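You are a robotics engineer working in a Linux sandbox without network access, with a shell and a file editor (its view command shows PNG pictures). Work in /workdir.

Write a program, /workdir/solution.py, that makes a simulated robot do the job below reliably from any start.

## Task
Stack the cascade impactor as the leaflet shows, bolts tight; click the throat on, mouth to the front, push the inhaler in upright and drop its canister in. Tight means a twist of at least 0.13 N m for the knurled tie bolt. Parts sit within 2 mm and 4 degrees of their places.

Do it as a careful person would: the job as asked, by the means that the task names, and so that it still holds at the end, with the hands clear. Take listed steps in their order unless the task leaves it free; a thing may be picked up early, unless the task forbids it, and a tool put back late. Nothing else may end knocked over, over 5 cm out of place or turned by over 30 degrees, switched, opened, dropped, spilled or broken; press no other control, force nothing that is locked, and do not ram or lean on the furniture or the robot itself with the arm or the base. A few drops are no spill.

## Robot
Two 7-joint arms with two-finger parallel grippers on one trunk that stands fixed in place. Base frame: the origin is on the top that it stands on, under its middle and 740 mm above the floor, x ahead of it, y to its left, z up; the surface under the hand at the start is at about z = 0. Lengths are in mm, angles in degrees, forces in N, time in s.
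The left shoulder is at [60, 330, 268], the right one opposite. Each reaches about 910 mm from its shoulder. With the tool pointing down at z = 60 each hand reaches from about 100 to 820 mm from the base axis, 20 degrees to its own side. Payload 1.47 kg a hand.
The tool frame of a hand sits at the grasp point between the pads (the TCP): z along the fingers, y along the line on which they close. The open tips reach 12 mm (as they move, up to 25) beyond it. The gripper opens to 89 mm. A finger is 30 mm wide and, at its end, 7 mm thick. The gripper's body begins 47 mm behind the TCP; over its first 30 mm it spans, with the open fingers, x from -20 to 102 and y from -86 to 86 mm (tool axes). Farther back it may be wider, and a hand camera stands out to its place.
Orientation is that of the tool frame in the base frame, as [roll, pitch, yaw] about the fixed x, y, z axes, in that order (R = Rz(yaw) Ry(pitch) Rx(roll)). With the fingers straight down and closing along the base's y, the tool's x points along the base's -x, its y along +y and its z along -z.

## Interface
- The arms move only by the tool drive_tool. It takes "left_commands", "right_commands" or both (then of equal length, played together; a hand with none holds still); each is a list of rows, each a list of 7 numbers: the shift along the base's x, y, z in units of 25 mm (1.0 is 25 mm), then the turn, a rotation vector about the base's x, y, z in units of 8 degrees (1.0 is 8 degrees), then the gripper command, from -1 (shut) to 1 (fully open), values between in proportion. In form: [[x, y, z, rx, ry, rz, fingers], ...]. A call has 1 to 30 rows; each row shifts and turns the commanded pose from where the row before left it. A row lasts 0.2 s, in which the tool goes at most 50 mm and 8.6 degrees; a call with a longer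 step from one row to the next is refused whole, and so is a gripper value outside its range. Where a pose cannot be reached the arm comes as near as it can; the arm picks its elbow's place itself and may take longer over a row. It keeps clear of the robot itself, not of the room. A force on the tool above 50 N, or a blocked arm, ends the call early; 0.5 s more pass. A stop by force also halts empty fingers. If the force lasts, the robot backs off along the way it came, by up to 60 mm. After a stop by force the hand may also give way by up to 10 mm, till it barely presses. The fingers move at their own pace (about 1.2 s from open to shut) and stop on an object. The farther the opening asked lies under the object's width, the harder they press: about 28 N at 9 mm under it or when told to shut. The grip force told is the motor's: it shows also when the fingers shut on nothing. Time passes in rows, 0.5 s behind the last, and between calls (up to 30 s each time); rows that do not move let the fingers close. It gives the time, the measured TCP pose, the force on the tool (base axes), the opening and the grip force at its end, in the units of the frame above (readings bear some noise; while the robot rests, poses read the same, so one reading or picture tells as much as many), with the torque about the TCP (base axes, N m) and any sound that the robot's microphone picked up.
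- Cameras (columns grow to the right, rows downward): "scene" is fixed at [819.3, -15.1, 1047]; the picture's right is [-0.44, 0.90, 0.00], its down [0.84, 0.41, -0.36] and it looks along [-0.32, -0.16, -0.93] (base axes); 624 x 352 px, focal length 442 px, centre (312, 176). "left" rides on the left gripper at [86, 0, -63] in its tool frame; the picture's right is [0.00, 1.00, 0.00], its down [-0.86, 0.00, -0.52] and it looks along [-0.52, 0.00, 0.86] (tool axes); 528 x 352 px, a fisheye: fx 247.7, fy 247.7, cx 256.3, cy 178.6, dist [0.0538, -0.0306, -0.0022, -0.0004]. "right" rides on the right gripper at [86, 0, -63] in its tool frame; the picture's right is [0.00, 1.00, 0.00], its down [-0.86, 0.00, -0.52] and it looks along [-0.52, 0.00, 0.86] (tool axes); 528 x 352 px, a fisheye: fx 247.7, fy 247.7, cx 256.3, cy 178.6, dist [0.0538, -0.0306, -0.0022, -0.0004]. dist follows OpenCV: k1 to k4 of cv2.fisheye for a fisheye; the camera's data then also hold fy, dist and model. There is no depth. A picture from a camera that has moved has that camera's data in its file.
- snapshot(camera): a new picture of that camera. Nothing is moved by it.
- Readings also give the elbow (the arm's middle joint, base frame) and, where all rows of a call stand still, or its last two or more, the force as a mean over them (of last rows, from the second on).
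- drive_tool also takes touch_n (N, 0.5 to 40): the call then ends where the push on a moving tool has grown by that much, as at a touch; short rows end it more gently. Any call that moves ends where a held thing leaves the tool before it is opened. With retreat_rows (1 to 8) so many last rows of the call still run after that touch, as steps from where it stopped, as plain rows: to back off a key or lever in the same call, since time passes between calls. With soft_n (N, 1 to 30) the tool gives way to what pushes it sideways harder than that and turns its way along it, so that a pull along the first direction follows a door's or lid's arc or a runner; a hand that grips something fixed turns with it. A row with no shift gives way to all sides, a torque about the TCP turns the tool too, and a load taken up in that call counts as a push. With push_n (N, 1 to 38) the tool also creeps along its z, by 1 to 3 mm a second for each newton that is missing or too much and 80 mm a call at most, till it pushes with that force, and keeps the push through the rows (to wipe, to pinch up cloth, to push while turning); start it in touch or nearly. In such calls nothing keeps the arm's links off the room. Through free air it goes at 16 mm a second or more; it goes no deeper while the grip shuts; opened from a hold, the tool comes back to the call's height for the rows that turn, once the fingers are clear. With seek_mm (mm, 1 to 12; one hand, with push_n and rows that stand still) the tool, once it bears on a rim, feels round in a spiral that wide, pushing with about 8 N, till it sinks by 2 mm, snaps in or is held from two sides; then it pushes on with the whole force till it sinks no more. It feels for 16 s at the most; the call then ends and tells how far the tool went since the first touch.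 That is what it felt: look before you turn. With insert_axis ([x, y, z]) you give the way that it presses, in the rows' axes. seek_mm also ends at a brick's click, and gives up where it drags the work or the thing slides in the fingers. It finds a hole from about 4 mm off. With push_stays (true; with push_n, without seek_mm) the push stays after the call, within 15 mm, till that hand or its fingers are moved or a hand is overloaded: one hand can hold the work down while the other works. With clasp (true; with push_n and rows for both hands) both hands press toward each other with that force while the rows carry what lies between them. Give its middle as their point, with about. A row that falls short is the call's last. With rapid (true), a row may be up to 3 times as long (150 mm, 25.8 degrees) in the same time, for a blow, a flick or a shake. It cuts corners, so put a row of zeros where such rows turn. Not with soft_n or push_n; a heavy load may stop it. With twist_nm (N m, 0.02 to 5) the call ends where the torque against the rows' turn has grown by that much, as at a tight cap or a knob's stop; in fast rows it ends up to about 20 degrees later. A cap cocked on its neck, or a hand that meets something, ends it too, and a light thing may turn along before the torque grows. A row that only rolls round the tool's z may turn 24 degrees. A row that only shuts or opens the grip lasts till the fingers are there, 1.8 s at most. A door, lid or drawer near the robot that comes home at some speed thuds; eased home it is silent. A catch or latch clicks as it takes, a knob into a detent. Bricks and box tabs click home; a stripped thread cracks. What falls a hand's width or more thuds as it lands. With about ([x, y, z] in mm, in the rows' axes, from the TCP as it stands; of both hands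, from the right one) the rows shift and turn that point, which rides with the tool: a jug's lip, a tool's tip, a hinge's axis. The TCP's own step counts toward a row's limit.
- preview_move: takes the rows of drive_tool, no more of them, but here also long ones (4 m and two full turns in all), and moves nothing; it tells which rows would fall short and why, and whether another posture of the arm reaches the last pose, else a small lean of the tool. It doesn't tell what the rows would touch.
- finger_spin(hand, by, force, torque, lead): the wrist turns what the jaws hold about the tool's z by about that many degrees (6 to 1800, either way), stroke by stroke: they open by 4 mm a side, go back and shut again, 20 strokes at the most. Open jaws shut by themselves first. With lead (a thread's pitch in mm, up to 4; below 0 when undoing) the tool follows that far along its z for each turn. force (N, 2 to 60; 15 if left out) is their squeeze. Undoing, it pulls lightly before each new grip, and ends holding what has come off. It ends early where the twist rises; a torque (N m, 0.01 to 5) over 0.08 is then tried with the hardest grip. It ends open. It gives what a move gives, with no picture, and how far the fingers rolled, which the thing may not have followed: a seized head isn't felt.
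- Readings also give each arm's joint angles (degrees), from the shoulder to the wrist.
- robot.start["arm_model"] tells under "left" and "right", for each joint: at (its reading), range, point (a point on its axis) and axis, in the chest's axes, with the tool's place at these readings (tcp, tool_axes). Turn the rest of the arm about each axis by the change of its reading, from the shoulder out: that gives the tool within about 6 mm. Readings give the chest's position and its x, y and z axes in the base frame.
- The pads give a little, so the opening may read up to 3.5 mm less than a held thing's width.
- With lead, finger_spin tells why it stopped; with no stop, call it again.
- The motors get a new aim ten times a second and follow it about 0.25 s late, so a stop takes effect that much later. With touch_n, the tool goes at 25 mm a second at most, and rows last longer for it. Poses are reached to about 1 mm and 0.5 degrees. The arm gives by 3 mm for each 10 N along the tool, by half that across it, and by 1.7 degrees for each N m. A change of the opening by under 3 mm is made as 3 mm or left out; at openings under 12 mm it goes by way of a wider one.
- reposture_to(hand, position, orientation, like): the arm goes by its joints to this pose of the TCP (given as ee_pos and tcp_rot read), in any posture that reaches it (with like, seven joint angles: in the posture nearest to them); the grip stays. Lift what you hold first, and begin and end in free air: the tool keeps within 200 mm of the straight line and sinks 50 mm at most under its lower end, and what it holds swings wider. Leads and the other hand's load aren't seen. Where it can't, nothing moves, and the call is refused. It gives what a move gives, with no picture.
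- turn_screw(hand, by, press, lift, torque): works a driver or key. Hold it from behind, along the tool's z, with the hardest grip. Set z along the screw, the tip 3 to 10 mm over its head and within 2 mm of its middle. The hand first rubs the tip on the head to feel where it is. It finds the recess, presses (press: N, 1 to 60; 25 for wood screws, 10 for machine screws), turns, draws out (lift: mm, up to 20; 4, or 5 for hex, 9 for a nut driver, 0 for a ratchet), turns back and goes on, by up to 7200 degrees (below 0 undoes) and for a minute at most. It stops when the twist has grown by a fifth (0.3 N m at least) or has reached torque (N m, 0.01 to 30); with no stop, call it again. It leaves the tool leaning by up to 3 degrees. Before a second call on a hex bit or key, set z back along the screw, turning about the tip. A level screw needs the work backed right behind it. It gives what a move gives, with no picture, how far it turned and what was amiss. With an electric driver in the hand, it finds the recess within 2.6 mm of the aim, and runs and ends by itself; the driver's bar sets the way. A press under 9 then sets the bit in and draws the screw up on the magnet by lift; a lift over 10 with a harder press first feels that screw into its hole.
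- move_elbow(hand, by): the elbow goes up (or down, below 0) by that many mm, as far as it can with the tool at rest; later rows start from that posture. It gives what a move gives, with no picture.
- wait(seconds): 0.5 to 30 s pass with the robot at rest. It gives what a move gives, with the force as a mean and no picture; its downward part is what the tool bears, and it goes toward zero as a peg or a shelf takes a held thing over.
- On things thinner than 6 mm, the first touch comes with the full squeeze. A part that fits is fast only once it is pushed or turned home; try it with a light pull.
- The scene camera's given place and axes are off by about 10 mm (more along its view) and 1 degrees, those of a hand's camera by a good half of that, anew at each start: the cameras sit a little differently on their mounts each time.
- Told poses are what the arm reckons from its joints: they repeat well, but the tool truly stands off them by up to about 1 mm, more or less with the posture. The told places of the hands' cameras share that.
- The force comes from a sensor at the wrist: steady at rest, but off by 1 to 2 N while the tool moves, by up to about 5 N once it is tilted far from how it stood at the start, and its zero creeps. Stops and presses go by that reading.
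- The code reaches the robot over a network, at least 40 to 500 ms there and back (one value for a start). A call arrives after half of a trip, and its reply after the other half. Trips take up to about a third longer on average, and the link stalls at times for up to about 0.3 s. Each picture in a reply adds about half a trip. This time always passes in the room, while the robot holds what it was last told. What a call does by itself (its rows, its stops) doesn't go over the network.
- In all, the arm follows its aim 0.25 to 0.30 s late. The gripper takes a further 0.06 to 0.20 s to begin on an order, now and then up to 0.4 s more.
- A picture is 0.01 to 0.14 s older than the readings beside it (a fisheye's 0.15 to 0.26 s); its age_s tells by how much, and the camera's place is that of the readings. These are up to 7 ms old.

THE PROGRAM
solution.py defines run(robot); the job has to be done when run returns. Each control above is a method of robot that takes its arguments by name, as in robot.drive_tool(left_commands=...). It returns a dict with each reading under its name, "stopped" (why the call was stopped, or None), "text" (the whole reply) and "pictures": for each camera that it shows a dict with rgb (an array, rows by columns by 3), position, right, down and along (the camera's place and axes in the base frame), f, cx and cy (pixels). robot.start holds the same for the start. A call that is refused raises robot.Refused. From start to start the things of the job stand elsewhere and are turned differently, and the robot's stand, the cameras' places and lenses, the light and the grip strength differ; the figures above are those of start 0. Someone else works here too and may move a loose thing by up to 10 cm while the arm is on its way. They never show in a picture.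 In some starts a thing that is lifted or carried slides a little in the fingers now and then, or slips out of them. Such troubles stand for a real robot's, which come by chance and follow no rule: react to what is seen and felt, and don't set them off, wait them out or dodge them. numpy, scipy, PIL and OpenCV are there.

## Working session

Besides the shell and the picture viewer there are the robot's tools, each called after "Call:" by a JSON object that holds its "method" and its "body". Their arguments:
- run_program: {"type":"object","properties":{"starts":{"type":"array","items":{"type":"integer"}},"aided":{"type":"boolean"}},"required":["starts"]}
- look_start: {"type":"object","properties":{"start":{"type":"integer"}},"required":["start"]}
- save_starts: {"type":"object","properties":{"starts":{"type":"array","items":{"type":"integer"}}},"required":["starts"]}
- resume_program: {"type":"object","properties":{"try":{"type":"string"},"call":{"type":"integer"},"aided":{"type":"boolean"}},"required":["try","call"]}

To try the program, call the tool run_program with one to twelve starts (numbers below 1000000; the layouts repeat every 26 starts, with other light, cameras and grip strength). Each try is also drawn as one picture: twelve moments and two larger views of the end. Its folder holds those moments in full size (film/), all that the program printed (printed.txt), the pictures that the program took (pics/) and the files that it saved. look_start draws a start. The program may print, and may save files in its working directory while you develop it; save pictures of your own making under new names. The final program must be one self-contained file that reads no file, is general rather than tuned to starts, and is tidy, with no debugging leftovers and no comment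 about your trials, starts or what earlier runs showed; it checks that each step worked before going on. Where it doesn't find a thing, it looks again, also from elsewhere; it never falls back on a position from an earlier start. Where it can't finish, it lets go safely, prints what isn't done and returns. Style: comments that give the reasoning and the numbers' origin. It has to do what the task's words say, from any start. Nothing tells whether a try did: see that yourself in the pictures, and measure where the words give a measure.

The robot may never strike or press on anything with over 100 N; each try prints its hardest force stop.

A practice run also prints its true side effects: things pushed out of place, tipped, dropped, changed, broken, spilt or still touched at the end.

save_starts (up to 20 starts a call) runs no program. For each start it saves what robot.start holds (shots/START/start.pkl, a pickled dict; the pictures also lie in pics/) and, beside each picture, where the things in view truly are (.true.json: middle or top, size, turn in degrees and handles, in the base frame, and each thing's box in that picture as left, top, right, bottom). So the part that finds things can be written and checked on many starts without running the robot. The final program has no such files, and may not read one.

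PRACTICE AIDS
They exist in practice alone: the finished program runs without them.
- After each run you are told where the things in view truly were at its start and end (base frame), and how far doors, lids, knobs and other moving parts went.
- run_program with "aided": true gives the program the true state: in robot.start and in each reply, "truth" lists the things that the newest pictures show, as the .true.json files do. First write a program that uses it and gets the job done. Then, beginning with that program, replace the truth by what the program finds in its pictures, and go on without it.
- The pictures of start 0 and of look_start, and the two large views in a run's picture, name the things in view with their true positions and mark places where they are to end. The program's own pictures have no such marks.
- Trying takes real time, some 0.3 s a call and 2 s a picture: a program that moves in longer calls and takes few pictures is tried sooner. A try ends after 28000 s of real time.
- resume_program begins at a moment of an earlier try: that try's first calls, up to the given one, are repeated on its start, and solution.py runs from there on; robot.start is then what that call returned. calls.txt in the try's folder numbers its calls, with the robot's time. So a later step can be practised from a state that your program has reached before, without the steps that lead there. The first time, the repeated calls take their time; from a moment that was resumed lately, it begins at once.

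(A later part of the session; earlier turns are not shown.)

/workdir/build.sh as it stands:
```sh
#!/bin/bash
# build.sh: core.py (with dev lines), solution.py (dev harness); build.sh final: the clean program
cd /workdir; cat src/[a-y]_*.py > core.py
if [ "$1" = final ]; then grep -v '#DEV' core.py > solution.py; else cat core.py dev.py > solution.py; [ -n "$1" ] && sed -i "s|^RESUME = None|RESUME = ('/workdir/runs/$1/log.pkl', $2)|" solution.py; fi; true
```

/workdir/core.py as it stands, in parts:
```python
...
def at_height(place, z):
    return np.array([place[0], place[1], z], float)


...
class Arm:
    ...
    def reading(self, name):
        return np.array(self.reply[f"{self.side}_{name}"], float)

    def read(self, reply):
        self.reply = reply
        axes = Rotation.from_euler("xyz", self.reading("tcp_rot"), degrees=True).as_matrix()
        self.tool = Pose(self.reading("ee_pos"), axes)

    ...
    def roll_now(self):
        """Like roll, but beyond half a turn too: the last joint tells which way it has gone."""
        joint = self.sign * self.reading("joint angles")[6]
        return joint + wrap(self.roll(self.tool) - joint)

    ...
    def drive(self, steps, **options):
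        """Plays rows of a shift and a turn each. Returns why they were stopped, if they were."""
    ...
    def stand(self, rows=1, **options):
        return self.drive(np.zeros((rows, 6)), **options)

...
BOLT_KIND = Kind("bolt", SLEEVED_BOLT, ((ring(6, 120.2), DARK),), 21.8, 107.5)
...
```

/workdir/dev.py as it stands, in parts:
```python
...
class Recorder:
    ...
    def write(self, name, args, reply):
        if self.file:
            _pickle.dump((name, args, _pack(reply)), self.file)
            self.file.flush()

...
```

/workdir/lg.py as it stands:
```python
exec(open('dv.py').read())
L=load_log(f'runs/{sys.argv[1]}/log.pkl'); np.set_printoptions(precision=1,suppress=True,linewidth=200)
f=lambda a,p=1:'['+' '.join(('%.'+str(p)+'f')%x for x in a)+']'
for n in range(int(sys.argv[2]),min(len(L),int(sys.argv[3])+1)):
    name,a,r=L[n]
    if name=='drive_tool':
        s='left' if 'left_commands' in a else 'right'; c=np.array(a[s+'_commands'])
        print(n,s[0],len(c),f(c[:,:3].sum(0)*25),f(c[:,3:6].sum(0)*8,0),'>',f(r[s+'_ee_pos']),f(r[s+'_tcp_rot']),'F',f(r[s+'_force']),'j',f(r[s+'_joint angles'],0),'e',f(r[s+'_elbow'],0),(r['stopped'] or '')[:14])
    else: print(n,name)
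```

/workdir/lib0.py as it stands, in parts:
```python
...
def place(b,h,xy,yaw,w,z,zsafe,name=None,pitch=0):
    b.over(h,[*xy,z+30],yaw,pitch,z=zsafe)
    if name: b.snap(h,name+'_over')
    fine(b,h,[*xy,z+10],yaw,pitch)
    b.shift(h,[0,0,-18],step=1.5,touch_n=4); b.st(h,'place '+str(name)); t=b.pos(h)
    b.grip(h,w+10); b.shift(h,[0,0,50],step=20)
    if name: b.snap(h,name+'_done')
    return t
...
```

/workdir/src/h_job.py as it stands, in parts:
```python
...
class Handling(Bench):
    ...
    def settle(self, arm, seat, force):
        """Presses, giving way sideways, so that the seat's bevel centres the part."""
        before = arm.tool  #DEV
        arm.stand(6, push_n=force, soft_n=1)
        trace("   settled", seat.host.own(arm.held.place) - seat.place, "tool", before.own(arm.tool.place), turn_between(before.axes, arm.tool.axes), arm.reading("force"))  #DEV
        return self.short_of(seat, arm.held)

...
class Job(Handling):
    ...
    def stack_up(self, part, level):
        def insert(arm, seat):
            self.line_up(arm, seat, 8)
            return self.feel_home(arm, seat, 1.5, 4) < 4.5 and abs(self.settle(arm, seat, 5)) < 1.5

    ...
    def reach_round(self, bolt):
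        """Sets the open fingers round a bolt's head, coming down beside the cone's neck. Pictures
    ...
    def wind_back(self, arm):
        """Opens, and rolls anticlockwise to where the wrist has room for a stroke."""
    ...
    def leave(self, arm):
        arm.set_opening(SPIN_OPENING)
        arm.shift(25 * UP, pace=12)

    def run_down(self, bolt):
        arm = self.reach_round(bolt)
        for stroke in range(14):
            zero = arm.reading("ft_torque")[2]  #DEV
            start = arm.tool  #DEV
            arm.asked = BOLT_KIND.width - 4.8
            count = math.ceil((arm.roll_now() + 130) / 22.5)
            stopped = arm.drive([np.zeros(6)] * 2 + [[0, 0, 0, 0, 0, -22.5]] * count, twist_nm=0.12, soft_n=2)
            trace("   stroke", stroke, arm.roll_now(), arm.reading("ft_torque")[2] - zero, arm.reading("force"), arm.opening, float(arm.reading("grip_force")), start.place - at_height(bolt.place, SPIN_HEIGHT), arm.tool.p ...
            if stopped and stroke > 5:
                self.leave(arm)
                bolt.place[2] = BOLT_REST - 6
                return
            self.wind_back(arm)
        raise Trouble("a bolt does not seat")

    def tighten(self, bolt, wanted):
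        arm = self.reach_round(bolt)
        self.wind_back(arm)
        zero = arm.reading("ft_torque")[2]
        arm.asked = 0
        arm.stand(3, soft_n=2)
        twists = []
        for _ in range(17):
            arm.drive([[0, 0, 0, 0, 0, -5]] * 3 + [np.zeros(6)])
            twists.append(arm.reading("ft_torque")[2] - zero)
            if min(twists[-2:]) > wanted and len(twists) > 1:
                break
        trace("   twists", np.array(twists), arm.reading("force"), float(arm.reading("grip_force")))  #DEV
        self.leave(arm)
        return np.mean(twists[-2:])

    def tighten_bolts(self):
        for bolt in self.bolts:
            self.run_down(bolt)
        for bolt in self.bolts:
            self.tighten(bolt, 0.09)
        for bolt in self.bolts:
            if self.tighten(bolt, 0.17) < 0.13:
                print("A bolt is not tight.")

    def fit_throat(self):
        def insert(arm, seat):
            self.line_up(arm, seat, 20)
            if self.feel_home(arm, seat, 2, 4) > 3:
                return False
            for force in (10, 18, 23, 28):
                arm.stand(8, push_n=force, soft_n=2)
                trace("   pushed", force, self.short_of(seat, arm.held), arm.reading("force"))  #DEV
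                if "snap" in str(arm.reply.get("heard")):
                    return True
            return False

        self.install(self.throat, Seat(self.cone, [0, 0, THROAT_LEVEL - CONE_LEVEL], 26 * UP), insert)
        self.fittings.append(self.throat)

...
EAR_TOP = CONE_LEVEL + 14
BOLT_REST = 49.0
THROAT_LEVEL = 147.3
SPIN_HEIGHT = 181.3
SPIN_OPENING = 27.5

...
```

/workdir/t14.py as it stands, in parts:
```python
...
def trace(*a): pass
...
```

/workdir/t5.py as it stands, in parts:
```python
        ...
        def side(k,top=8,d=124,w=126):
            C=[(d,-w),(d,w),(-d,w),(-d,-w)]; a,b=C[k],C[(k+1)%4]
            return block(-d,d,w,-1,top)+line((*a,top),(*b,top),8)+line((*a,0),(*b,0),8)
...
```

```bash
cd /workdir; cat src/g_bench.py; tail -45 runs/024_start11/trace.txt
```

```text
# ---------------------------------------------------------------------------
# The bench: what lies where
# ---------------------------------------------------------------------------

class Bench:
    def __init__(self, robot):
        self.robot = robot
        self.arms = [Arm(robot, "left"), Arm(robot, "right")]
        self.stages = [Part(kind) for kind in STAGE_KINDS]
        self.cups = [Part(CUP_KIND) for _ in range(5)]
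        self.bolts = [Part(BOLT_KIND) for _ in range(2)]
        self.filter, self.cone, self.throat, self.inhaler, self.canister = map(
            Part, (FILTER_KIND, CONE_KIND, THROAT_KIND, INHALER_KIND, CANISTER_KIND))
        # In the order of the search: a small outline also fits inside a larger part.
        self.loose = [*self.stages, self.cone, self.throat, self.inhaler, *self.bolts,
                      self.canister, self.filter, *self.cups]
        self.boards = []
        self.stack = None    # the base with what is stacked on it
        self.fittings = []   # the parts that sit on the stack off its axis, or turned
        self.sleeves = []    # those that are empty
        self.trunk = Thing(TRUNK, np.zeros(3))

    def things(self, without=None):
        standing = [self.stack, *self.fittings, *self.sleeves]
        return [thing for thing in standing + [part for part in self.loose if part.found]
                if thing is not without]

    def floor_at(self, place):
        on_board = any(np.abs(board.own(place)[:2]).max() < 126 for board in self.boards)
        return BOARD_TOP if on_board else 0.0

    def clear_height(self, start, end, without=None):
        """How high the fingers and their load go to pass over everything on the way: the hand
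        reaches 110 mm to its sides, and the widest thing 65 mm."""
        way = np.linspace(start, end, 20)
        tops = [thing.place[2] + thing.shape.top for thing in self.things(without)
                if min(apart(point, thing.place) for point in way) < 140]
        return max(tops + [60]) + 15

    def use(self, arm):
        for other in self.arms:
            if other is not arm:
                other.park()
        return arm

    def nearest_arm(self, place):
        return min(self.arms, key=lambda arm: apart(arm.shoulder, place))

    def look_around(self, arm, middle, z, rolls):
        """Pictures of a place from several sides, the tool leaning where it must to get there."""
        self.use(arm)
        if not arm.held:
            arm.asked = FULL_OPENING
        views = []
        for roll in sorted(rolls, reverse=bool(arm.roll_now() > 0)):
            yaw = arm.outward_yaw(middle) + roll
            pose = Pose(at_height(middle - 0.08 * z * heading(yaw), z), attitude(yaw))
            while arm.spare_reach(pose) < 40:
                pose = pose.shifted(10 * heading(arm.outward_yaw(pose.place)))
            arm.travel(pose, z if views else max(z, 240))
            views.append(arm.look())
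        return views

    def survey(self):
        """Finds the boards and the base from afar; then each hand looks over one board and the
        base, which also tells how its camera truly sits; then the parts are found."""
        self.find_plates()
        self.boards.sort(key=lambda board: -board.place[1])
        areas = []
        for arm, board in zip(self.arms, self.boards):
            views = self.look_around(arm, board.place, 265, (-110, 0, 110))
            close = self.look_around(arm, self.stack.place, 125, (-70, 70))
            self.calibrate(arm, views + close, board)
            areas.append(Area(self, arm, views, board.place, 180, [BOARD_TOP]))
        for part in self.loose:
            if not self.locate(part, areas):
                self.search(part)

    def find_plates(self):
        views, middle = [View(self.robot.start["pictures"]["scene"])], np.array([400, -50, 0])
        for _ in range(3):
            plates, scores = [], []
            for shape in (BOARD, BOARD, BASE):
                plate, score = find_plate(views, shape, middle, 450, plates)
                plates, scores = plates + [plate], scores + [score]
            trace("plates", np.array(scores))  #DEV
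            if min(scores) > 0.45:
                *self.boards, self.stack = plates
                return
            for arm in self.arms:  # an arm may be in the way
                arm.park()
            views = [View(self.robot.snapshot(camera="scene")["pictures"]["scene"])]
        raise Trouble("the boards and the base were not found")

    def calibrate(self, arm, views, board):
        """Corrects the camera's mount till the board and the base stand at one place each in all
        the views. Edges can be mistaken at first, so the best of several beginnings is kept."""
        rough = [find_plate(views, BOARD, board.place, 60)[0],
                 find_plate(views, BASE, self.stack.place, 130)[0]]
        results = []
        for offset in np.vstack([np.zeros(3), 6 * np.eye(3), -6 * np.eye(3)]):
            arm.mount[:] = [*offset, 0, 0, 0]
            plates = [Thing(plate.shape, plate.place, plate.yaw) for plate in rough]
            fit(views, [(plate, SLIDE_AND_TURN) for plate in plates], (24, 18, 13, 9, 6, 4, 2, 1.5),
                mount=arm.mount)
            results.append((sum(agreement(views, plate) for plate in plates) / 2,
                            arm.mount.copy(), plates))
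        score, arm.mount[:], plates = max(results, key=lambda result: result[0])
        trace("calibrated", arm.side, arm.mount, np.array([r[0] for r in results]), plates[1].place, plates[1].yaw)  #DEV
        if score < 0.5:
            raise Trouble(f"the {arm.side} camera's pictures do not fit the board and the base")
        board.put(plates[0])
        self.stack.put(plates[1])
        surface = board.point(lattice(((-115, 115), (-115, 115), (BOARD_TOP, BOARD_TOP)), 20))
        arm.grey = np.median(np.vstack([view.colours(surface) for view in views]), axis=0)

    def has_colours(self, arm, views, thing, kind):
        for patch, names in kind.colours:
            colours = colours_on(views, thing, patch)
            if len(colours) < 5 or colour_name(np.percentile(colours, 20, 0) / arm.grey) not in names:
                return False
        return True

    def locate(self, part, areas):
        """Takes the likeliest sighting that has the part's colours and is not another thing."""
        others = self.things(without=part)
        seen = [(score, thing, area) for area in areas for thing, score in area.sightings(part.kind)]
        for score, thing, area in sorted(seen, key=lambda sighting: -sighting[0]):
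            if all(apart(thing.place, other.place) > 28 for other in others) and self.has_colours(
                    area.arm, area.views, thing, part.kind):
                part.put(thing)
                part.found, part.finder = True, area.arm
                trace("located", part.kind.name, part.place, part.yaw, score, agreement(area.views, thing))  #DEV
                return True
        return False

    def search(self, part):
        """Looks for a part: round its last place, then over the boards and round the base."""
        part.found = False
        places = [part.place] if part.place.any() else []
        places += [thing.place for thing in (*self.boards, self.stack)]
        for z, rolls in ((250, (-75, 0, 75)), (300, (-125, -40, 40, 125))):
            for place in places:
                trace("search", part.kind.name, place)  #DEV
                arm = self.nearest_arm(place)
                views = self.look_around(arm, place, z, rolls)
                if self.locate(part, [Area(self, arm, views, place, 190, [BOARD_TOP, 0.0])]):
                    return
        raise Trouble(f"the {part.kind.name} was not found")


class Area:
    """Some views of a stretch of the table, and the upright things that they seem to show."""

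    def __init__(self, bench, arm, views, middle, radius, floors):
        self.bench, self.arm, self.views = bench, arm, views
        self.middle, self.radius, self.floors = middle, radius, floors
        self.seen = {}

    def sightings(self, kind):
        if kind.shape not in self.seen:
            self.seen[kind.shape] = [sighting for floor in self.floors
                                     for sighting in self.standing_on(floor, kind)]
        return self.seen[kind.shape]

    def standing_on(self, floor, kind):
        for thing, score in sightings(self.views, kind.shape, kind.period, self.middle,
                                      self.radius, floor, 12):
            if score > 0.5 and self.bench.floor_at(thing.place) == floor:
                fit(self.views, [(thing, SLIDE_AND_TURN if kind.period else SLIDE)], (3, 2, 1.5))
                if agreement(self.views, thing) > 0.5:
                    yield thing, score
[250 376]    felt [ 0.23 -0.79  0.07] [-0.2 -0.1 -0.3]
[251 378]    settled [ 0.52 -0.81  0.07] tool [ 0.28 -0.    0.  ] [0.07 0.07 0.1 ] [-0.3 -0.3  4.6]
[254 382]    stack [385.97 -93.39] 58.74 0.63
[254 382]    fitting orange stage [ 1.24  0.19 92.07] [ -0.02   0.02 -14.72] 0.87
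[254 382] STEP put the cup under the red stage
[254 382] plan cup left [  0. 135.   0.   0.] 300 132.00
[259 391]    confirm [-0.28  0.17  0.  ] 0.00 0.96
[261 393]    confirm [-0.05 -0.14  0.  ] 0.00 0.94
[265 398]    gripped 35.90 27.30 [0.42 0.46 0.2 ]
[266 398]    confirm [0.64 0.5  0.  ] 0.00 0.97
[266 398]    grip [1.2  0.97 0.47]
[269 403]    load [-0.03  0.01  0.  ] 0.00 0.89
[269 403]    stack [386.   -92.44] 57.14 0.76
[273 410]    stop stopped in row 8 (left hand): touch None 35.90
[273 410]    felt [-0.15 -1.21 -0.36] [-0.2  0.2  0.7]
[274 412]    settled [-0.26 -1.37 -0.36] tool [0.07 0.07 0.  ] [-0.15 -0.13  0.  ] [ 0.5 -0.6  3.4]
[277 414]    stack [386.32 -92.57] 56.97 0.78
[277 414]    fitting cup [  0.13   0.21 109.64] [ -0.64  -0.11 -59.64] 0.76
[277 414] STEP stack the red stage
[277 414] plan red stage right [  0. 180.   0.   0.] 345 137.00
[282 424]    confirm [ 0.62 -0.07  0.  ] 0.00 0.80
[284 425]    confirm [0.32 0.15 0.  ] 0.00 0.94
[288 432]    gripped 53.60 26.80 [ 0.46 -0.2   1.14]
[289 432]    confirm [-0.59  0.07  0.  ] 0.00 0.82
[289 432]    grip [-0.85  0.32  0.98]
[293 438]    load [ 0.05 -0.06  0.  ] 0.00 0.85
[293 438]    stack [386.14 -93.26] 58.87 0.66
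[297 445]    felt [-0.38 -0.35 -3.74] [-0.4 -0.3 -0.6]
[298 447]    settled [ 0.81 -0.72 -4.15] tool [1.06 0.05 0.4 ] [ 0.28 -0.29 -0.  ] [0.4 0.3 3.1]
[300 448]    load [-0.69 -0.08  0.  ] 0.00 0.46
[300 448]    stack [385.88 -93.08] 58.84 0.66
[302 451]    load [0.01 0.04 0.  ] 0.00 0.52
[302 451]    stack [385.99 -93.52] 58.96 0.70
[306 457]    felt [-0.13  0.56 -2.94] [-0.3 -0.1 -0.6]
[307 459]    settled [ 0.48  0.37 -4.45] tool [0.36 0.06 1.5 ] [ 0.49 -0.37  0.1 ] [0.  0.1 3.1]
[309 460]    load [ 0.07  0.07 -0.  ] 0.00 0.48
[309 460]    stack [386.08 -93.12] 58.91 0.66
[313 467]    felt [-0.73  0.46 -2.94] [-0.5 -0.1 -0.5]
[314 469]    settled [ 0.27 -0.04 -4.25] tool [1.   0.39 1.3 ] [0.43 0.13 0.1 ] [ 0.1 -0.1  3. ]
[316 470]    load [-0.14  0.06 -0.  ] 0.00 0.50
[316 470]    stack [386.2  -93.38] 58.81 0.69
[318 472]    load [-0.   -0.05 -0.  ] 0.00 0.54
[318 472]    stack [386.03 -93.11] 58.91 0.67
[321 477]    felt [ 0.65 -0.14 -3.34] [-0.5 -0.3 -0.5]
[322 479]    settled [ 1.3   0.01 -4.35] tool [ 0.49 -0.23  1.  ] [ 0.28 -0.01  0.1 ] [ 0.1 -0.5  3.3]
```

```bash
cd /workdir; python3 lg.py 024_start11 285 310 | cut -c1-260; cat rp.py pv.py
```

```text
285 r 1 [-0.2 0.7 -5.9] [0 0 0] > [543.6 -302.8 57.1] [179.7 0.0 0.2] F [-0.5 -0.1 -0.1] j [4 18 -1 125 -0 37 3] e [200 -321 530] 
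286 r 1 [1.1 0.8 0.4] [0 0 -0] > [545.5 -301.8 57.6] [-179.7 0.3 0.1] F [-0.4 -0.1 -0.2] j [4 18 -0 124 1 38 2] e [202 -321 530] 
287 r 5 [-0.8 -0.2 -23.4] [-0 -0 -0] > [545.1 -302.2 34.8] [179.7 0.0 -0.3] F [-0.3 -0.1 -0.2] j [4 21 -1 125 0 34 4] e [214 -319 523] 
288 r 1 [0.0 0.0 0.0] [0 0 0] > [545.2 -302.2 35.3] [179.8 0.0 -0.3] F [-1.6 -0.4 2.3] j [4 21 -1 125 0 34 4] e [214 -320 523] 
289 snapshot
290 r 5 [0.0 0.0 129.0] [0 0 0] > [544.6 -302.0 163.6] [179.7 0.0 -0.3] F [-0.5 -0.2 -0.9] j [4 7 -1 120 -0 53 4] e [148 -324 552] 
291 r 7 [-158.0 210.2 0.5] [0 -0 42] > [386.5 -92.2 163.8] [-180.0 -0.1 41.6] F [-0.4 -0.4 -0.7] j [21 -8 15 137 3 51 -8] e [63 -314 565] 
292 r 1 [0.1 0.4 -4.7] [-0 -0 0] > [386.4 -92.1 159.6] [-180.0 -0.1 42.1] F [-0.5 -0.1 -0.6] j [21 -8 15 137 3 50 -8] e [66 -313 565] 
293 snapshot
294 r 2 [0.1 -1.1 -14.6] [-0 -0 1] > [386.7 -93.3 144.7] [179.4 -0.3 43.3] F [-0.4 -0.3 -0.9] j [21 -6 15 139 2 47 -8] e [72 -311 565] 
295 r 1 [-0.3 0.8 0.4] [0 0 0] > [386.3 -92.2 145.7] [179.9 -0.1 43.8] F [-0.2 -0.1 -0.8] j [21 -6 15 138 2 48 -9] e [72 -310 565] 
296 r 1 [0.1 -0.3 -0.6] [-0 -0 -0] > [386.4 -92.3 145.4] [179.9 -0.1 43.8] F [-0.4 -0.1 -0.9] j [21 -6 15 138 2 48 -9] e [73 -310 565] 
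297 r 8 [0.0 0.0 -11.3] [0 0 0] > [386.6 -93.0 133.4] [179.9 0.0 43.8] F [-0.4 -0.3 -0.6] j [21 -5 15 139 2 46 -9] e [79 -308 564] 
298 r 6 [0.0 0.0 0.0] [0 0 0] > [387.4 -92.3 133.0] [179.9 -0.4 43.8] F [0.4 0.3 3.1] j [21 -5 15 139 2 45 -9] e [79 -308 564] 
299 r 3 [-1.0 -0.2 26.1] [-0 0 -0] > [385.2 -93.4 156.8] [179.8 0.2 43.6] F [-0.5 -0.1 -0.8] j [21 -8 15 137 2 50 -9] e [66 -313 565] 
300 snapshot
301 r 1 [1.9 0.6 2.5] [0 -0 -0] > [386.9 -91.5 159.4] [179.8 0.2 43.6] F [-0.6 -0.1 -0.7] j [21 -7 15 137 2 51 -9] e [67 -312 565] 
302 snapshot
303 r 2 [0.2 -1.4 -13.6] [0 -0 0] > [386.9 -93.4 145.3] [-179.9 -0.1 43.6] F [-0.3 0.1 -0.5] j [20 -6 15 138 2 48 -10] e [73 -311 565] 
304 r 1 [-0.1 1.1 -0.2] [-0 -0 0] > [387.4 -92.2 144.8] [179.6 -0.4 43.6] F [-0.3 -0.1 -0.7] j [21 -6 15 138 2 47 -9] e [72 -310 565] 
305 r 1 [-0.6 -0.1 0.3] [-0 0 0] > [386.3 -92.1 145.5] [179.8 0.3 43.6] F [-0.4 -0.1 -0.8] j [21 -6 15 138 2 48 -9] e [74 -310 565] 
306 r 8 [0.0 0.0 -11.4] [0 0 0] > [386.4 -92.0 134.2] [179.8 0.3 43.6] F [-0.3 -0.1 -0.6] j [21 -5 16 139 2 46 -9] e [80 -308 564] 
307 r 6 [0.0 0.0 0.0] [0 0 0] > [386.7 -91.8 132.7] [179.9 -0.3 43.7] F [0.0 0.1 3.1] j [20 -5 16 139 2 45 -9] e [79 -308 564] 
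308 r 3 [0.1 -0.5 26.4] [-0 0 0] > [386.1 -92.9 156.9] [-179.9 0.3 43.7] F [-0.2 -0.1 -0.7] j [21 -7 15 137 2 50 -10] e [67 -313 565] 
309 snapshot
310 r 2 [1.1 0.4 -11.5] [-0 -0 -0] > [387.2 -92.7 145.4] [179.6 0.0 43.7] F [-0.2 -0.2 -0.5] j [20 -6 16 138 2 48 -9] e [73 -310 565] 
# replay a run offline with the code that made it, drawing what is fitted at chosen calls:  rp.py RUN n1,n2 k ztool [nomarks]
import sys
src=open(f'runs/{sys.argv[1]}/solution.py').read()
exec(open('dv.py').read()); _draw=draw
exec(src); 
run_dir=sys.argv[1]; want=[int(x) for x in sys.argv[2].split(',')]; K=float(sys.argv[3]); Z=float(sys.argv[4])
marks=len(sys.argv)<=5
REC=Recorder(None,load_log(f'runs/{run_dir}/log.pkl'),None)
def trace(*a): pass
J=Job(REC); ims=[]; pend=[]; KEEP={}
import copy
_look=Arm.look
def flush():
    for v,arm,n in pend:
        things=[t for t in J.things() if t is not None and apart(t.place,v.tool.place)<130]
        im=draw(v,things if marks else (),K,screens=things,crop=(v.tool.point([0,0,Z]),400,500),gain=1.2)
        cv2.putText(im,str(n),(5,20),0,.7,(255,255,255),2); ims.append(im)
    pend.clear()
_drive=Arm.drive
def drive(self,*a,**k):
    flush()
    if REC.n>max(want): raise EndOfLog()
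    return _drive(self,*a,**k)
def look(self):
    flush(); v=_look(self)
    if REC.n in want: pend.append((v,self,REC.n))
    return v
Arm.look=look; Arm.drive=drive
try:
    for name,step in J.steps(): step()
except (EndOfLog,Trouble) as e: pass
flush()
cv2.imwrite('v/a.png',vt.grid(ims,min(4,len(ims))))
# raw pictures of a run, cropped round a tool point: pv.py RUN n1,n2 k ztool [gain]
exec(open('dv.py').read())
st,V=views_of(f'runs/{sys.argv[1]}/log.pkl'); want=[int(x) for x in sys.argv[2].split(',')]; K=float(sys.argv[3]); Z=float(sys.argv[4]); G=float(sys.argv[5]) if len(sys.argv)>5 else 1
ims=[]
for v in V:
    if v.n in want:
        im=draw(v,(),K,gain=G,crop=(v.tool.point([0,0,Z]),400,560)); cv2.putText(im,str(v.n),(5,20),0,.7,(255,255,255),2); ims.append(im)
cv2.imwrite('v/a.png',vt.grid(ims,min(4,len(ims))))
```

```bash
cd /workdir; python3 pv.py 024_start11 289,293,300,302 3 25; cat dv.py | head -60
```

```text
# offline helpers
exec(open('/workdir/core.py').read())

exec(open('/workdir/dev.py').read())
import vt, json, sys, time
def views_of(path):
    """[(side, view, tool, opening, n)]"""
    L=load_log(path); last=_unpack(L[0][2]); M={'left':np.zeros(6),'right':np.zeros(6)}; out=[]
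    for n,(name,args,r) in enumerate(L):
        r=_unpack(r); last={**last,**r}
        if name=='snapshot' and args['camera']!='scene':
            s=args['camera']; v=View(r['pictures'][s],M[s])
            v.tool=Pose(last[s+'_ee_pos'],Rotation.from_euler('xyz',last[s+'_tcp_rot'],degrees=True).as_matrix()); v.opening=last[s+'_opening']
            v.mask_gripper(v.tool,v.opening); v.side=s; v.n=n; out.append(v)
    return _unpack(L[0][2]),out
def draw(v,things=(),k=1,screens=(),gain=1.0,crop=None):
    im=cv2.resize(np.clip(v.rgb[:,:,::-1]*gain,0,255).astype('u1'),None,fx=k,fy=k,interpolation=cv2.INTER_CUBIC)
    for t in things:
        P,_=t.edges_for(v,screens)
        for q in v.pixels(P): cv2.circle(im,(int((q[0]+.5)*k),int((q[1]+.5)*k)),0 if k<3 else 1,(255,0,255),-1)
    if crop is not None:
        c=v.pixels(np.array(crop[0],float))*k; w,h=crop[1:]
        im=cv2.getRectSubPix(im,(w,h),(float(c[0]),float(c[1])))
    return im
def truth_of(s):
    T={}
    for c in ('scene','left','right'):
        for t in json.load(open(f'/workdir/shots/{s%26}/pics/000_{c}.true.json'))['things']: T[(t['name'],tuple(t['centre']))]=t
    return list(T.values())
def true_base(s):
    b=[t for t in truth_of(s) if 'base' in t['name']][0]
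    return Thing(BASE,at_height(np.array(b['centre'])+11*heading(b['yaw']-90),0),b['yaw']-90)
SURV=(0,6,11,17,28,39,50,77)
```

View /workdir/v/a.png

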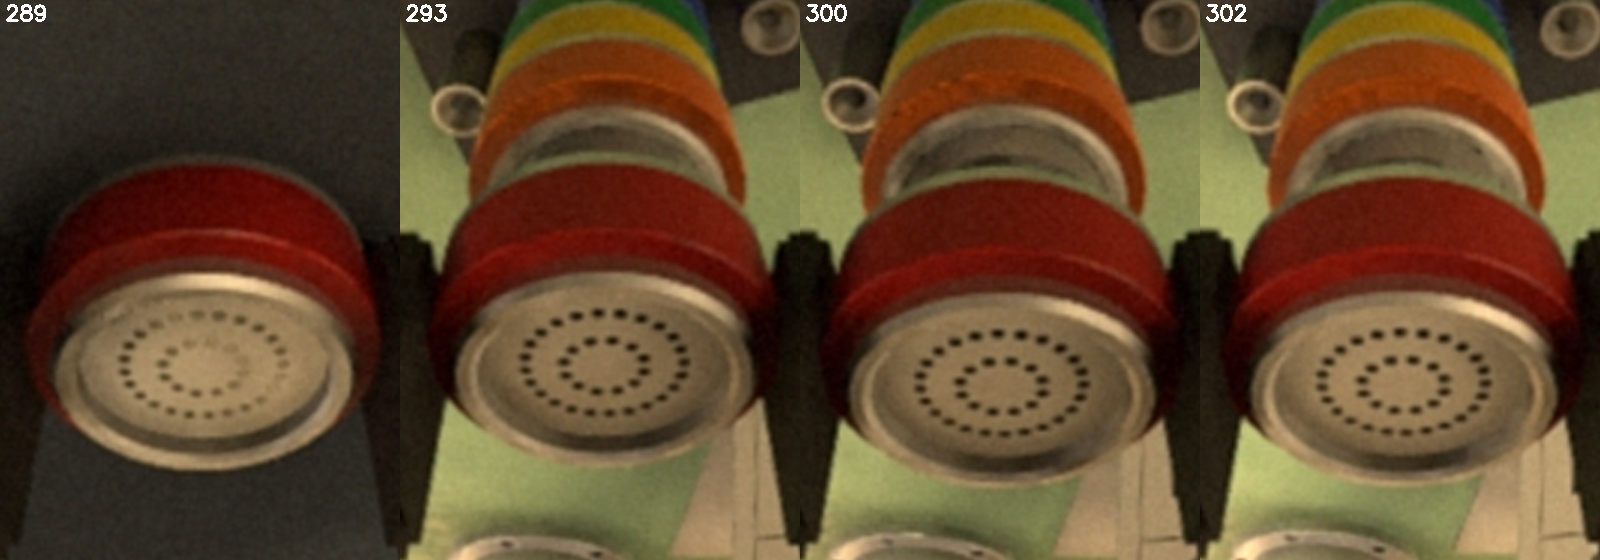

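```bash
cd /workdir; for s in 0 6; do echo == $s; sed -n '/STEP put the bolts in/,$p' runs/024_start$s/trace.txt | cut -c1-200; done
```

```text
== 0
[309 470] STEP put the bolts in
[309 470] plan bolt left [  6.   165.     1.     0.15] 315 179.64
[312 475]    confirm [ 0.53 -0.06  0.  ] 0.00 0.92
[314 477]    confirm [-0.35 -0.05  0.  ] 0.00 0.89
[317 482]    gripped 22.10 28.60 [ 0.44 -0.17  0.29]
[318 482]    confirm [0.11 0.11 0.  ] 0.00 0.86
[318 482]    grip [0.26 0.24 0.01]
[323 490]    load [-0.44  0.15 -0.05] 0.00 0.91
[323 490]    stack [539.26 -99.18] -15.12 0.92
[323 490]    fitting cone [  0.6   -0.1  128.24] [0.   0.   1.02] 0.91
[327 497]    to post [ -1.9    0.39 -69.41]
[329 503]    stop stopped in row 10 (left hand): touch None 22.10
[329 503]    felt [-0.28 -0.72 -0.22] [ 0.1 -0.2  0.8]
[330 505]    settled [-0.28 -0.72 -0.22] tool [0. 0. 0.] [0. 0. 0.] [-0.3  0.5  2.6]
[333 508]    stack [539.74 -98.91] -14.97 0.83
[333 508]    fitting bolt [  0.79 -43.76  49.01] [  0.19  -0.26 -44.32] 0.99
[333 508] plan bolt left [  0.  165.    0.    0.6] 75 184.21
[336 513]    confirm [0.63 0.04 0.  ] 0.00 0.91
[338 514]    confirm [-0.14  0.13  0.  ] 0.00 0.88
[342 520]    gripped 22.10 28.00 [ 0.05  0.45 -0.18]
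[343 520]    confirm [0.   0.25 0.  ] 0.00 0.91
[343 520]    grip [ 0.51  0.64 -0.45]
[348 528]    load [ 0.17  0.01 -0.  ] 0.00 0.88
[348 528]    stack [539.39 -99.62] -15.04 0.86
[348 528]    fitting cone [  0.64   0.37 128.24] [0.   0.   0.51] 0.84
[352 535]    to post [ -1.3    0.09 -69.39]
[354 541]    stop stopped in row 10 (left hand): touch None 22.10
[354 541]    felt [ 1.39 -0.65  0.16] [ 3.4 -2.2 -0.2]
[355 544]    settled [ 2.25 -0.51 -0.15] tool [0.56 1.13 0.32] [0.14 0.14 0.1 ] [0.4 0.7 3.1]
[358 546]    stack [539.53 -98.89] -15.60 0.80
[358 546]    fitting bolt [ 1.17 42.99 49.09] [-0.15 -0.4  76.17] 0.76
[358 546] STEP tighten the bolts
[362 557]    stack [ 539.25 -100.13] -14.97 0.84
[364 565]    elbow right [-15.  28.  54.  96. -24.  68. -30.] [  6.  20.  27.  97. -10.  65. -39.] None
[365 565]    stack [ 539.48 -100.52] -15.47 0.87
[365 565]    head [ 0.33 42.88 48.75] [-0.84  0.11 -0.35] 0.87 45.45
[368 572]    stroke 0 -134.32 0.02 [0.2 0.7 0. ] 21.60 11.10 [-0.14 -0.01 -0.9 ] [ 0.06 -0.41 -0.9 ] [-0.17  0.15]
[371 581]    stroke 1 -135.12 0.01 [-1.   0.3 -0.3] 21.60 11.10 [-0.54 -0.01 -0.3 ] [ 0.06 -0.41 -0.5 ] [ 0.07 -0.12]
[374 591]    stroke 2 -134.90 -0.02 [-1.2  0.5  0.1] 21.60 11.10 [-0.34  0.19  0.1 ] [ 0.16 -0.61 -0.5 ] [ 0.11 -0.34]
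[377 600]    stroke 3 -135.23 0.02 [0.  0.6 0. ] 21.60 11.10 [ 0.36 -0.21  0.  ] [ 0.16 -0.31 -1.1 ] [0.03 0.1 ]
[380 610]    stroke 4 -135.07 -0.02 [-0.5  1.3 -0.1] 21.60 11.40 [ 0.46 -0.51  0.2 ] [ 0.16  0.19 -0.3 ] [-0.01  0.32]
[383 619]    stroke 5 -135.14 -0.02 [-0.7  0.7 -0.1] 21.60 10.60 [ 0.26 -0.01  0.6 ] [ 0.26 -0.11 -0.1 ] [-0.1   0.03]
[386 628]    stroke 6 -135.03 -0.02 [-0.9  0.5 -0.1] 21.60 11.50 [0.76 0.19 0.7 ] [ 0.26 -0.21  0.1 ] [ 0.1  -0.03]
[389 637]    stroke 7 -135.25 0.02 [-0.5  0.7  0.1] 21.60 11.00 [ 0.36 -0.31  1.1 ] [ 0.06 -0.11 -0.5 ] [-0.1   0.03]
[392 647]    stroke 8 -134.82 -0.01 [-0.6  1.   0. ] 21.60 11.40 [-0.04 -0.01 -0.2 ] [ 0.36 -0.31 -0.8 ] [-0.18 -0.26]
[395 657]    stroke 9 -134.95 -0.01 [-0.7  0.7  0.3] 21.60 10.70 [0.16 0.39 0.1 ] [ 0.16 -0.01 -0.4 ] [ 0.19 -0.06]
[398 664]    stop stopped in row 5 (right hand): the torque grew by the amount asked; the commanded pose is now the measured one None 21.60
[398 664]    stroke 10 114.45 0.02 [-0.3  0.2  0.2] 21.60 11.80 [ 0.86 -1.41  1.1 ] [-0.04 -0.21  1.4 ] [ 0.16 -0.12]
[403 674]    stack [ 540.1  -100.07] -15.37 0.90
[405 680]    stack [ 539.6 -100.1] -16.44 0.86
[405 680]    head [  1.05 -43.52  47.41] [ 0.31  0.15 -1.61] 0.63 52.76
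[408 688]    stroke 0 -150.37 0.00 [1.4 2.4 1.2] 21.60 10.80 [-0.29 -0.76  0.2 ] [1.11 2.44 1.9 ] [ 0.24 -0.19]
[411 697]    stroke 1 -135.29 -0.01 [-0.5  0.7  1.6] 22.10 11.60 [0.31 2.04 0.5 ] [0.71 1.54 0.3 ] [-0.08 -0.18]
[414 706]    stroke 2 -134.99 0.01 [-0.8  0.3  0.2] 22.10 10.90 [0.41 1.34 0.4 ] [0.01 1.24 0.6 ] [0.21 0.24]
[417 715]    stroke 3 -135.26 0.01 [-0.5  0.1  0.5] 22.10 11.00 [0.51 1.24 0.  ] [0.51 1.14 0.5 ] [ 0. -0.]
[420 725]    stroke 4 -135.03 0.01 [0.1 0.6 0.2] 21.60 11.50 [ 0.71  1.34 -0.3 ] [0.51 0.84 0.3 ] [0.35 0.07]
[423 734]    stroke 5 -135.10 -0.01 [-0.4  0.2  0.2] 21.60 10.80 [ 0.01  1.24 -0.9 ] [ 0.31  0.44 -0.5 ] [0.26 0.11]
[426 743]    stroke 6 -134.78 -0.01 [-0.3  0.2  0.7] 21.60 11.00 [ 0.21  1.14 -0.3 ] [0.61 0.44 0.5 ] [ 0.09 -0.04]
[429 753]    stroke 7 -135.19 0.00 [-0.7  0.3  0. ] 21.60 11.10 [0.61 1.04 0.  ] [0.81 0.54 0.4 ] [ 0.05 -0.13]
[432 763]    stroke 8 -134.92 -0.01 [-0.2  0.5  0.1] 22.10 11.40 [1.01 0.84 0.1 ] [0.81 0.84 0.1 ] [0.08 0.18]
[435 772]    stroke 9 -135.17 0.01 [-0.6  0.3  1.1] 21.60 10.60 [0.31 0.84 0.  ] [1.11 0.54 0.2 ] [-0.1   0.26]
[438 781]    stroke 10 -135.07 -0.01 [-1.   0.3  1.5] 21.60 11.00 [0.21 0.94 0.5 ] [0.51 0.24 0.2 ] [0.22 0.01]
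[441 791]    stroke 11 -135.33 0.00 [-0.6  0.5  0.5] 21.60 11.10 [ 0.61  1.14 -0.5 ] [0.31 0.74 0.2 ] [ 0.28 -0.12]
[444 800]    stroke 12 -135.17 0.00 [-0.5  0.3  0.6] 21.60 11.10 [ 0.11  1.34 -0.1 ] [0.41 0.24 0.  ] [-0.05  0.13]
[447 810]    stroke 13 -135.15 -0.01 [-0.8  0.5  0.6] 21.60 11.10 [0.51 0.44 0.  ] [ 0.11 -0.06  0.5 ] [-0.  0.]
== 6
[331 432] STEP put the bolts in
[331 432] plan bolt left [  0. 105.   0.   0.] 330 179.55
[333 436]    elbow left [ 48. -56.  26. 160.  22.  75. -19.] [ 59. -53.  16. 160.  14.  72. -10.] None
[335 437]    confirm [0.26 0.64 0.  ] 0.00 0.93
[337 438]    confirm [-0.13  0.5   0.  ] 0.00 0.97
[340 442]    gripped 21.60 27.90 [-0.18 -0.21 -0.28]
[341 442]    confirm [ 0.01 -0.16  0.  ] 0.00 0.90
[341 442]    grip [ 0.66 -0.93 -0.48]
[346 450]    load [-0.39 -0.07 -0.  ] 0.00 0.84
[346 450]    stack [368.98 -89.65] 47.44 0.88
[346 450]    fitting cone [  0.5    0.02 128.15] [ 0.    0.   -0.47] 0.88
[350 455]    to post [ -0.06  -0.29 -69.01]
[352 461]    stop stopped in row 10 (left hand): touch None 21.60
[352 461]    felt [0.19 0.89 0.06] [-0.3  0.2  0.1]
[353 463]    settled [0.19 0.89 0.06] tool [0. 0. 0.] [0. 0. 0.] [-0.8  0.9  2.5]
[356 465]    stack [368.59 -89.43] 47.48 0.86
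[356 465]    fitting bolt [  0.18 -43.36  49.21] [  0.27  -0.15 -30.66] 0.81
[356 465] plan bolt left [  0.   210.     1.36   2.76] 90 184.41
[358 470]    elbow left [ 57. -46.  27. 154.  20.  70. 100.] [ 76. -42.  11. 155.   8.  67. 112.] None
[360 471]    confirm [-1.09  0.32  0.  ] 0.00 0.90
[362 472]    confirm [0.21 0.11 0.  ] 0.00 0.84
[365 476]    gripped 21.60 27.90 [ 0.47 -0.34 -0.28]
[366 476]    confirm [ 0.03 -0.37  0.  ] 0.00 0.89
[366 476]    grip [-0.71 -0.7  -0.59]
[371 487]    load [ 0.83 -0.22  0.  ] 0.00 0.83
[371 487]    stack [368.77 -88.98] 47.74 0.94
[371 487]    fitting cone [ -0.05  -0.44 128.15] [ 0.    0.   -0.43] 0.87
[375 492]    to post [ -0.72  -1.44 -69.31]
[377 498]    stop stopped in row 10 (left hand): touch None 21.60
[377 498]    felt [-0.82 -0.05  0.05] [-0.2  0.4  0.6]
[378 500]    settled [-0.93  0.15  0.06] tool [0. 0. 0.] [ 0.02  0.1  -0.  ] [-0.7  1.4  3.4]
[381 502]    stack [369.13 -90.09] 47.87 0.83
[381 502]    fitting bolt [ 0.26 43.01 49.21] [-0.03 -0.23 89.44] 0.83
[381 502] STEP tighten the bolts
[384 509]    elbow left [ 62. -42. -54. 116. -33.  91. -80.] [  -4.  -19.   -9.  119.   -3.   80. -108.] None
[386 512]    stack [367.51 -89.75] 47.76 0.95
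[388 517]    stack [368.39 -88.89] 48.07 0.96
[388 517]    head [ -1.27 -43.78  49.54] [-0.66 -1.35  0.34] 0.78 106.16
[391 524]    stroke 0 -141.72 -0.01 [ 0.4  0.3 -0.1] 21.60 13.20 [0.2  0.29 0.6 ] [ 0.2  -0.51 -0.4 ] [-0.03  0.22]
[394 533]    stroke 1 -135.03 0.02 [1.1 0.6 0.3] 21.60 13.70 [-0.2   0.39  0.3 ] [ 0.2  -0.41 -0.8 ] [-0.02 -0.1 ]
[397 542]    stroke 2 -135.16 -0.03 [0.9 1.6 0.3] 21.60 14.10 [ 0.3  -0.01  0.5 ] [ 0.1  -0.21 -0.3 ] [0.05 0.19]
[400 551]    stroke 3 -134.78 -0.01 [0.2 0.6 0. ] 21.60 13.40 [ 0.2  -0.41 -0.4 ] [ 0.1  -0.11 -1.2 ] [ 0.03 -0.31]
[403 560]    stroke 4 -135.27 -0.03 [ 0.1 -0.1 -0.1] 21.60 13.80 [ 0.3  -0.11  0.3 ] [ 0.2  -0.11 -0.4 ] [-0.  0.]
[406 569]    stroke 5 -134.89 -0.01 [1.3 1.  0.2] 21.60 13.40 [ 0.3  -0.21  0.6 ] [ 0.2   0.09 -0.3 ] [0.07 0.29]
[409 578]    stroke 6 -135.09 -0.01 [1.2 1.  0.5] 21.60 13.80 [ 0.3  -0.11 -0.8 ] [ 0.2   0.09 -1.3 ] [-0.05 -0.19]
[412 586]    stroke 7 -135.05 0.02 [0.7 0.4 0. ] 21.60 13.90 [-0.1   0.19 -0.3 ] [-0.2  -0.51 -0.9 ] [0.26 0.25]
[415 596]    stroke 8 -135.21 0.05 [1.9 2.8 0. ] 21.60 13.80 [-0.2   0.29  0.2 ] [ 0.3   0.29 -0.6 ] [-0.03  0.32]
[418 605]    stop stopped in row 14 (right hand): the torque grew by the amount asked; the commanded pose is now the measured one None 22.00
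[418 605]    stroke 9 -100.82 0.03 [-0.5 -0.2  0.4] 22.00 13.30 [ 0.1  -0.31 -0.4 ] [ 0.3  -0.41 -0.5 ] [ 0.07 -0.19]
[422 609]    stack [367.71 -90.5 ] 47.45 0.94
[424 615]    stack [368.86 -90.05] 47.58 0.93
[424 615]    head [-1.61 42.9  47.58] [-1.18 -1.46 -1.63] 0.63 93.76
[427 621]    stroke 0 -130.74 -0.02 [0.2 0.  1.2] 22.00 14.00 [-0.11  0.3  -0.3 ] [ 1.49 -1.    1.3 ] [ 0.12 -0.29]
[430 630]    stroke 1 -135.02 0.00 [-0.6  0.4  0.5] 22.00 12.60 [ 1.39 -1.3  -0.9 ] [ 1.39 -0.4   0.3 ] [0.21 0.5 ]
[433 638]    stroke 2 -135.28 0.01 [-0.3  0.6  1. ] 22.00 13.80 [ 1.39 -0.8  -0.1 ] [ 0.89 -0.3   0.6 ] [0.2 0.1]
[436 647]    stroke 3 -134.68 0.01 [0.2 0.7 1.1] 22.00 13.60 [ 1.19 -0.5  -0.2 ] [ 1.09 -0.1   0.4 ] [0.1 0.1]
[439 656]    stroke 4 -135.15 0.00 [-0.3  0.4  0.8] 21.60 13.40 [ 1.49 -0.6  -0.2 ] [ 1.09 -0.4   0.4 ] [0.11 0.3 ]
[442 665]    stroke 5 -135.28 0.01 [-0.2  0.7  1.2] 21.60 13.20 [ 1.19 -0.5  -0.5 ] [ 0.79 -0.4   0.  ] [-0.1 -0.2]
[445 673]    stroke 6 -134.88 -0.01 [0.1 0.1 1.9] 21.60 13.60 [ 0.59 -0.8   0.1 ] [ 0.79 -0.4   0.  ] [0.1 0.2]
[448 682]    stroke 7 -135.26 0.00 [-0.2  0.4  1.3] 21.60 13.60 [ 0.69 -0.8  -0.3 ] [ 0.79 -0.6  -0.1 ] [-0.1 -0.1]
[451 691]    stroke 8 -135.16 0.00 [-0.1  0.3  0.7] 21.60 13.30 [ 0.49 -0.3   0.2 ] [ 0.59 -0.8   0.5 ] [0.  0.2]
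[454 699]    stroke 9 -135.23 0.01 [-0.1  0.1  0.5] 22.00 14.10 [ 0.39 -0.2   0.3 ] [ 1.09 -0.6   1.3 ] [-0.1 -0.2]
[457 708]    stroke 10 -134.86 0.00 [0.1 0.5 1.4] 21.60 13.50 [ 0.39  0.3  -0.8 ] [ 0.89 -0.5  -0.2 ] [0.2 0.3]
[460 717]    stroke 11 -135.41 -0.01 [0.2 0.5 0.7] 22.00 13.40 [ 0.69 -0.   -0.7 ] [ 0.59 -0.3   0.2 ] [ 0.2 -0.1]
[463 726]    stroke 12 -135.14 -0.01 [0.1 0.9 0.9] 21.60 13.80 [ 0.99 -0.   -0.7 ] [ 0.59 -0.    0.1 ] [ 0.1 -0.1]
[466 734]    stroke 13 -135.20 -0.01 [-0.3  0.   1.3] 21.60 13.80 [ 1.09 -0.4  -0.3 ] [ 0.79 -0.2   0.1 ] [0.1 0.1]
```

```bash
cd /workdir; python3 - <<'E'
import re
p='src/h_job.py'; s=open(p).read()
a=s.index("    def run_down(self, bolt):"); b=s.index("    def fit_throat(self):")
s=s[:a]+'''    def run_down(self, bolt):
        """Spins a bolt down till its head is just short of the ear. One that went on by itself
        would lever the cone up on the other side."""
        arm = self.reach_round(bolt)
        to_go = 360 * (BOLT_TRAVEL - 0.5) / PITCH
        while to_go > 20:
            angle = min(to_go, arm.roll_now() + 135)
            count = math.ceil(angle / 22.5)
            arm.asked = BOLT_KIND.width - 4.8
            zero = arm.reading("ft_torque")[2]  #DEV
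            stopped = arm.drive([np.zeros(6)] * 2 + [[0, 0, 0, 0, 0, -angle / count]] * count, twist_nm=0.12, soft_n=2)
            trace("   stroke", to_go, arm.roll_now(), arm.reading("ft_torque")[2] - zero, arm.reading("force"), arm.tool.place - at_height(bolt.place, SPIN_HEIGHT))  #DEV
            to_go = 0 if stopped else to_go - angle
            if to_go > 20:
                self.wind_back(arm)
        self.leave(arm)
        bolt.place[2] = BOLT_REST - BOLT_TRAVEL

    def tighten(self, bolt, wanted):
        arm = self.reach_round(bolt)
        for stroke in range(3):
            self.wind_back(arm)
            arm.stand(4)
            zero = arm.reading("ft_torque")[2]
            arm.asked = 0
            arm.stand(3, soft_n=2)
            twists = []
            while arm.roll_now() > -125:
                arm.drive([[0, 0, 0, 0, 0, -5]] * 3 + [np.zeros(6)] * 3)
                twists.append(arm.reading("ft_torque")[2] - zero)
                if min(twists[-2:]) > wanted and len(twists) > 1:
                    break
            trace("   twists", np.array(twists), arm.reading("force"), float(arm.reading("grip_force")))  #DEV
            if np.mean(twists[-2:]) > min(wanted, 0.13):
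                break
        self.leave(arm)
        return np.mean(twists[-2:])

    def tighten_bolts(self):
        for bolt in self.bolts:
            self.run_down(bolt)
        for bolt in self.bolts:
            self.tighten(bolt, 0.07)
        for bolt in self.bolts * 2:
            if self.tighten(bolt, 0.19) < 0.13:
                print("A bolt is not tight.")

'''+s[b:]
s=s.replace("BOLT_REST = 49.0\n","BOLT_REST = 49.0\nBOLT_TRAVEL = 6.0\nPITCH = 1.0\n")
s=s.replace("abs(self.settle(arm, seat, 5)) < 1.5","self.settle(arm, seat, 5) < 1.5")
open(p,'w').write(s)
E
./build.sh 024_start0 358; sed -n 355,362p runs/024_start0/calls.txt | cut -c1-150
```

```text
355 543.5 s drive_tool
356 544.9 s drive_tool
357 546.3 s drive_tool
358 546.6 s snapshot
359 548.5 s drive_tool
360 552.7 s drive_tool
361 556.8 s drive_tool
362 557.1 s snapshot
```

Call:
{"method": "resume_program", "body": {"try": "024_start0", "call": 358}}

```text
start 0: the program ran to its end; ended at 1098 s after 256 calls; force stops 0; side effects: wj inhaler is still touched; picture: runs/025_start0/film.png
truly, at the start (base frame, mm): impactor base middle [529.0, -98.0, 26.0], turned 75.0 degrees; black filter cassette middle [624.0, 190.0, 14.0], turned 95.0 degrees; purple impactor stage middle [448.0, -441.0, 19.0], turned 95.0 degrees; collection cup middle [629.0, 122.0, 14.0], turned 95.0 degrees; blue impactor stage middle [535.0, -433.0, 19.0], turned 95.0 degrees; collection cup middle [635.0, 55.0, 14.0], turned 95.0 degrees; green impactor stage middle [440.0, -355.0, 19.0], turned 95.0 degrees; collection cup middle [606.0, -256.0, 14.0], turned 95.0 degrees; yellow impactor stage middle [520.0, -262.0, 19.0], turned 95.0 degrees; collection cup middle [614.0,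 -340.0, 14.0], turned 95.0 degrees; orange impactor stage middle [433.0, -270.0, 19.0], turned 95.0 degrees; collection cup middle [621.0, -425.0, 14.0], turned 95.0 degrees; red impactor stage middle [527.0, -348.0, 19.0], turned 95.0 degrees; inlet cone middle [459.0, 77.0, 26.0], turned 95.0 degrees; test inhaler middle [557.0, 61.0, 36.0], turned 95.0 degrees; test canister middle [553.0, 158.0, 36.0], turned 95.0 degrees
truly, at the end (base frame, mm): impactor base middle [529.0, -98.0, 26.0], turned 75.0 degrees; purple impactor stage middle [540.0, -100.0, 31.0], turned 154.0 degrees; blue impactor stage middle [540.0, -99.0, 49.0], turned 154.0 degrees; green impactor stage middle [539.0, -100.0, 67.0], turned 123.0 degrees; yellow impactor stage middle [539.0, -99.0, 85.0], turned 108.0 degrees; inlet cone middle [539.0, -100.0, 145.0], turned 75.0 degrees; test inhaler middle [605.0, -114.0, 200.0], turned 77.0 degrees; test canister middle [553.0, 158.0, 36.0], turned 95.0 degrees; knurled tie bolt middle [551.0, -59.0, 103.0], turned -67.0 degrees; knurled tie bolt middle [529.0, -142.0, 103.0], turned 1.0 degrees; throat middle [549.0, -102.0, 176.0], turned 78.0 degrees; impactor leaflet middle [230.0, -381.0, 133.0], turned 92.0 degrees; stage board middle [524.0, -348.0, 4.0], turned 95.0 degrees; inlet board middle [532.0, 145.0, 33.0], turned 95.0 degrees
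Stopped: the stack is not where it was.
Not done: push the inhaler in; drop the canister in
calls 614 clock 1097.0 real 753 cpu 26
```

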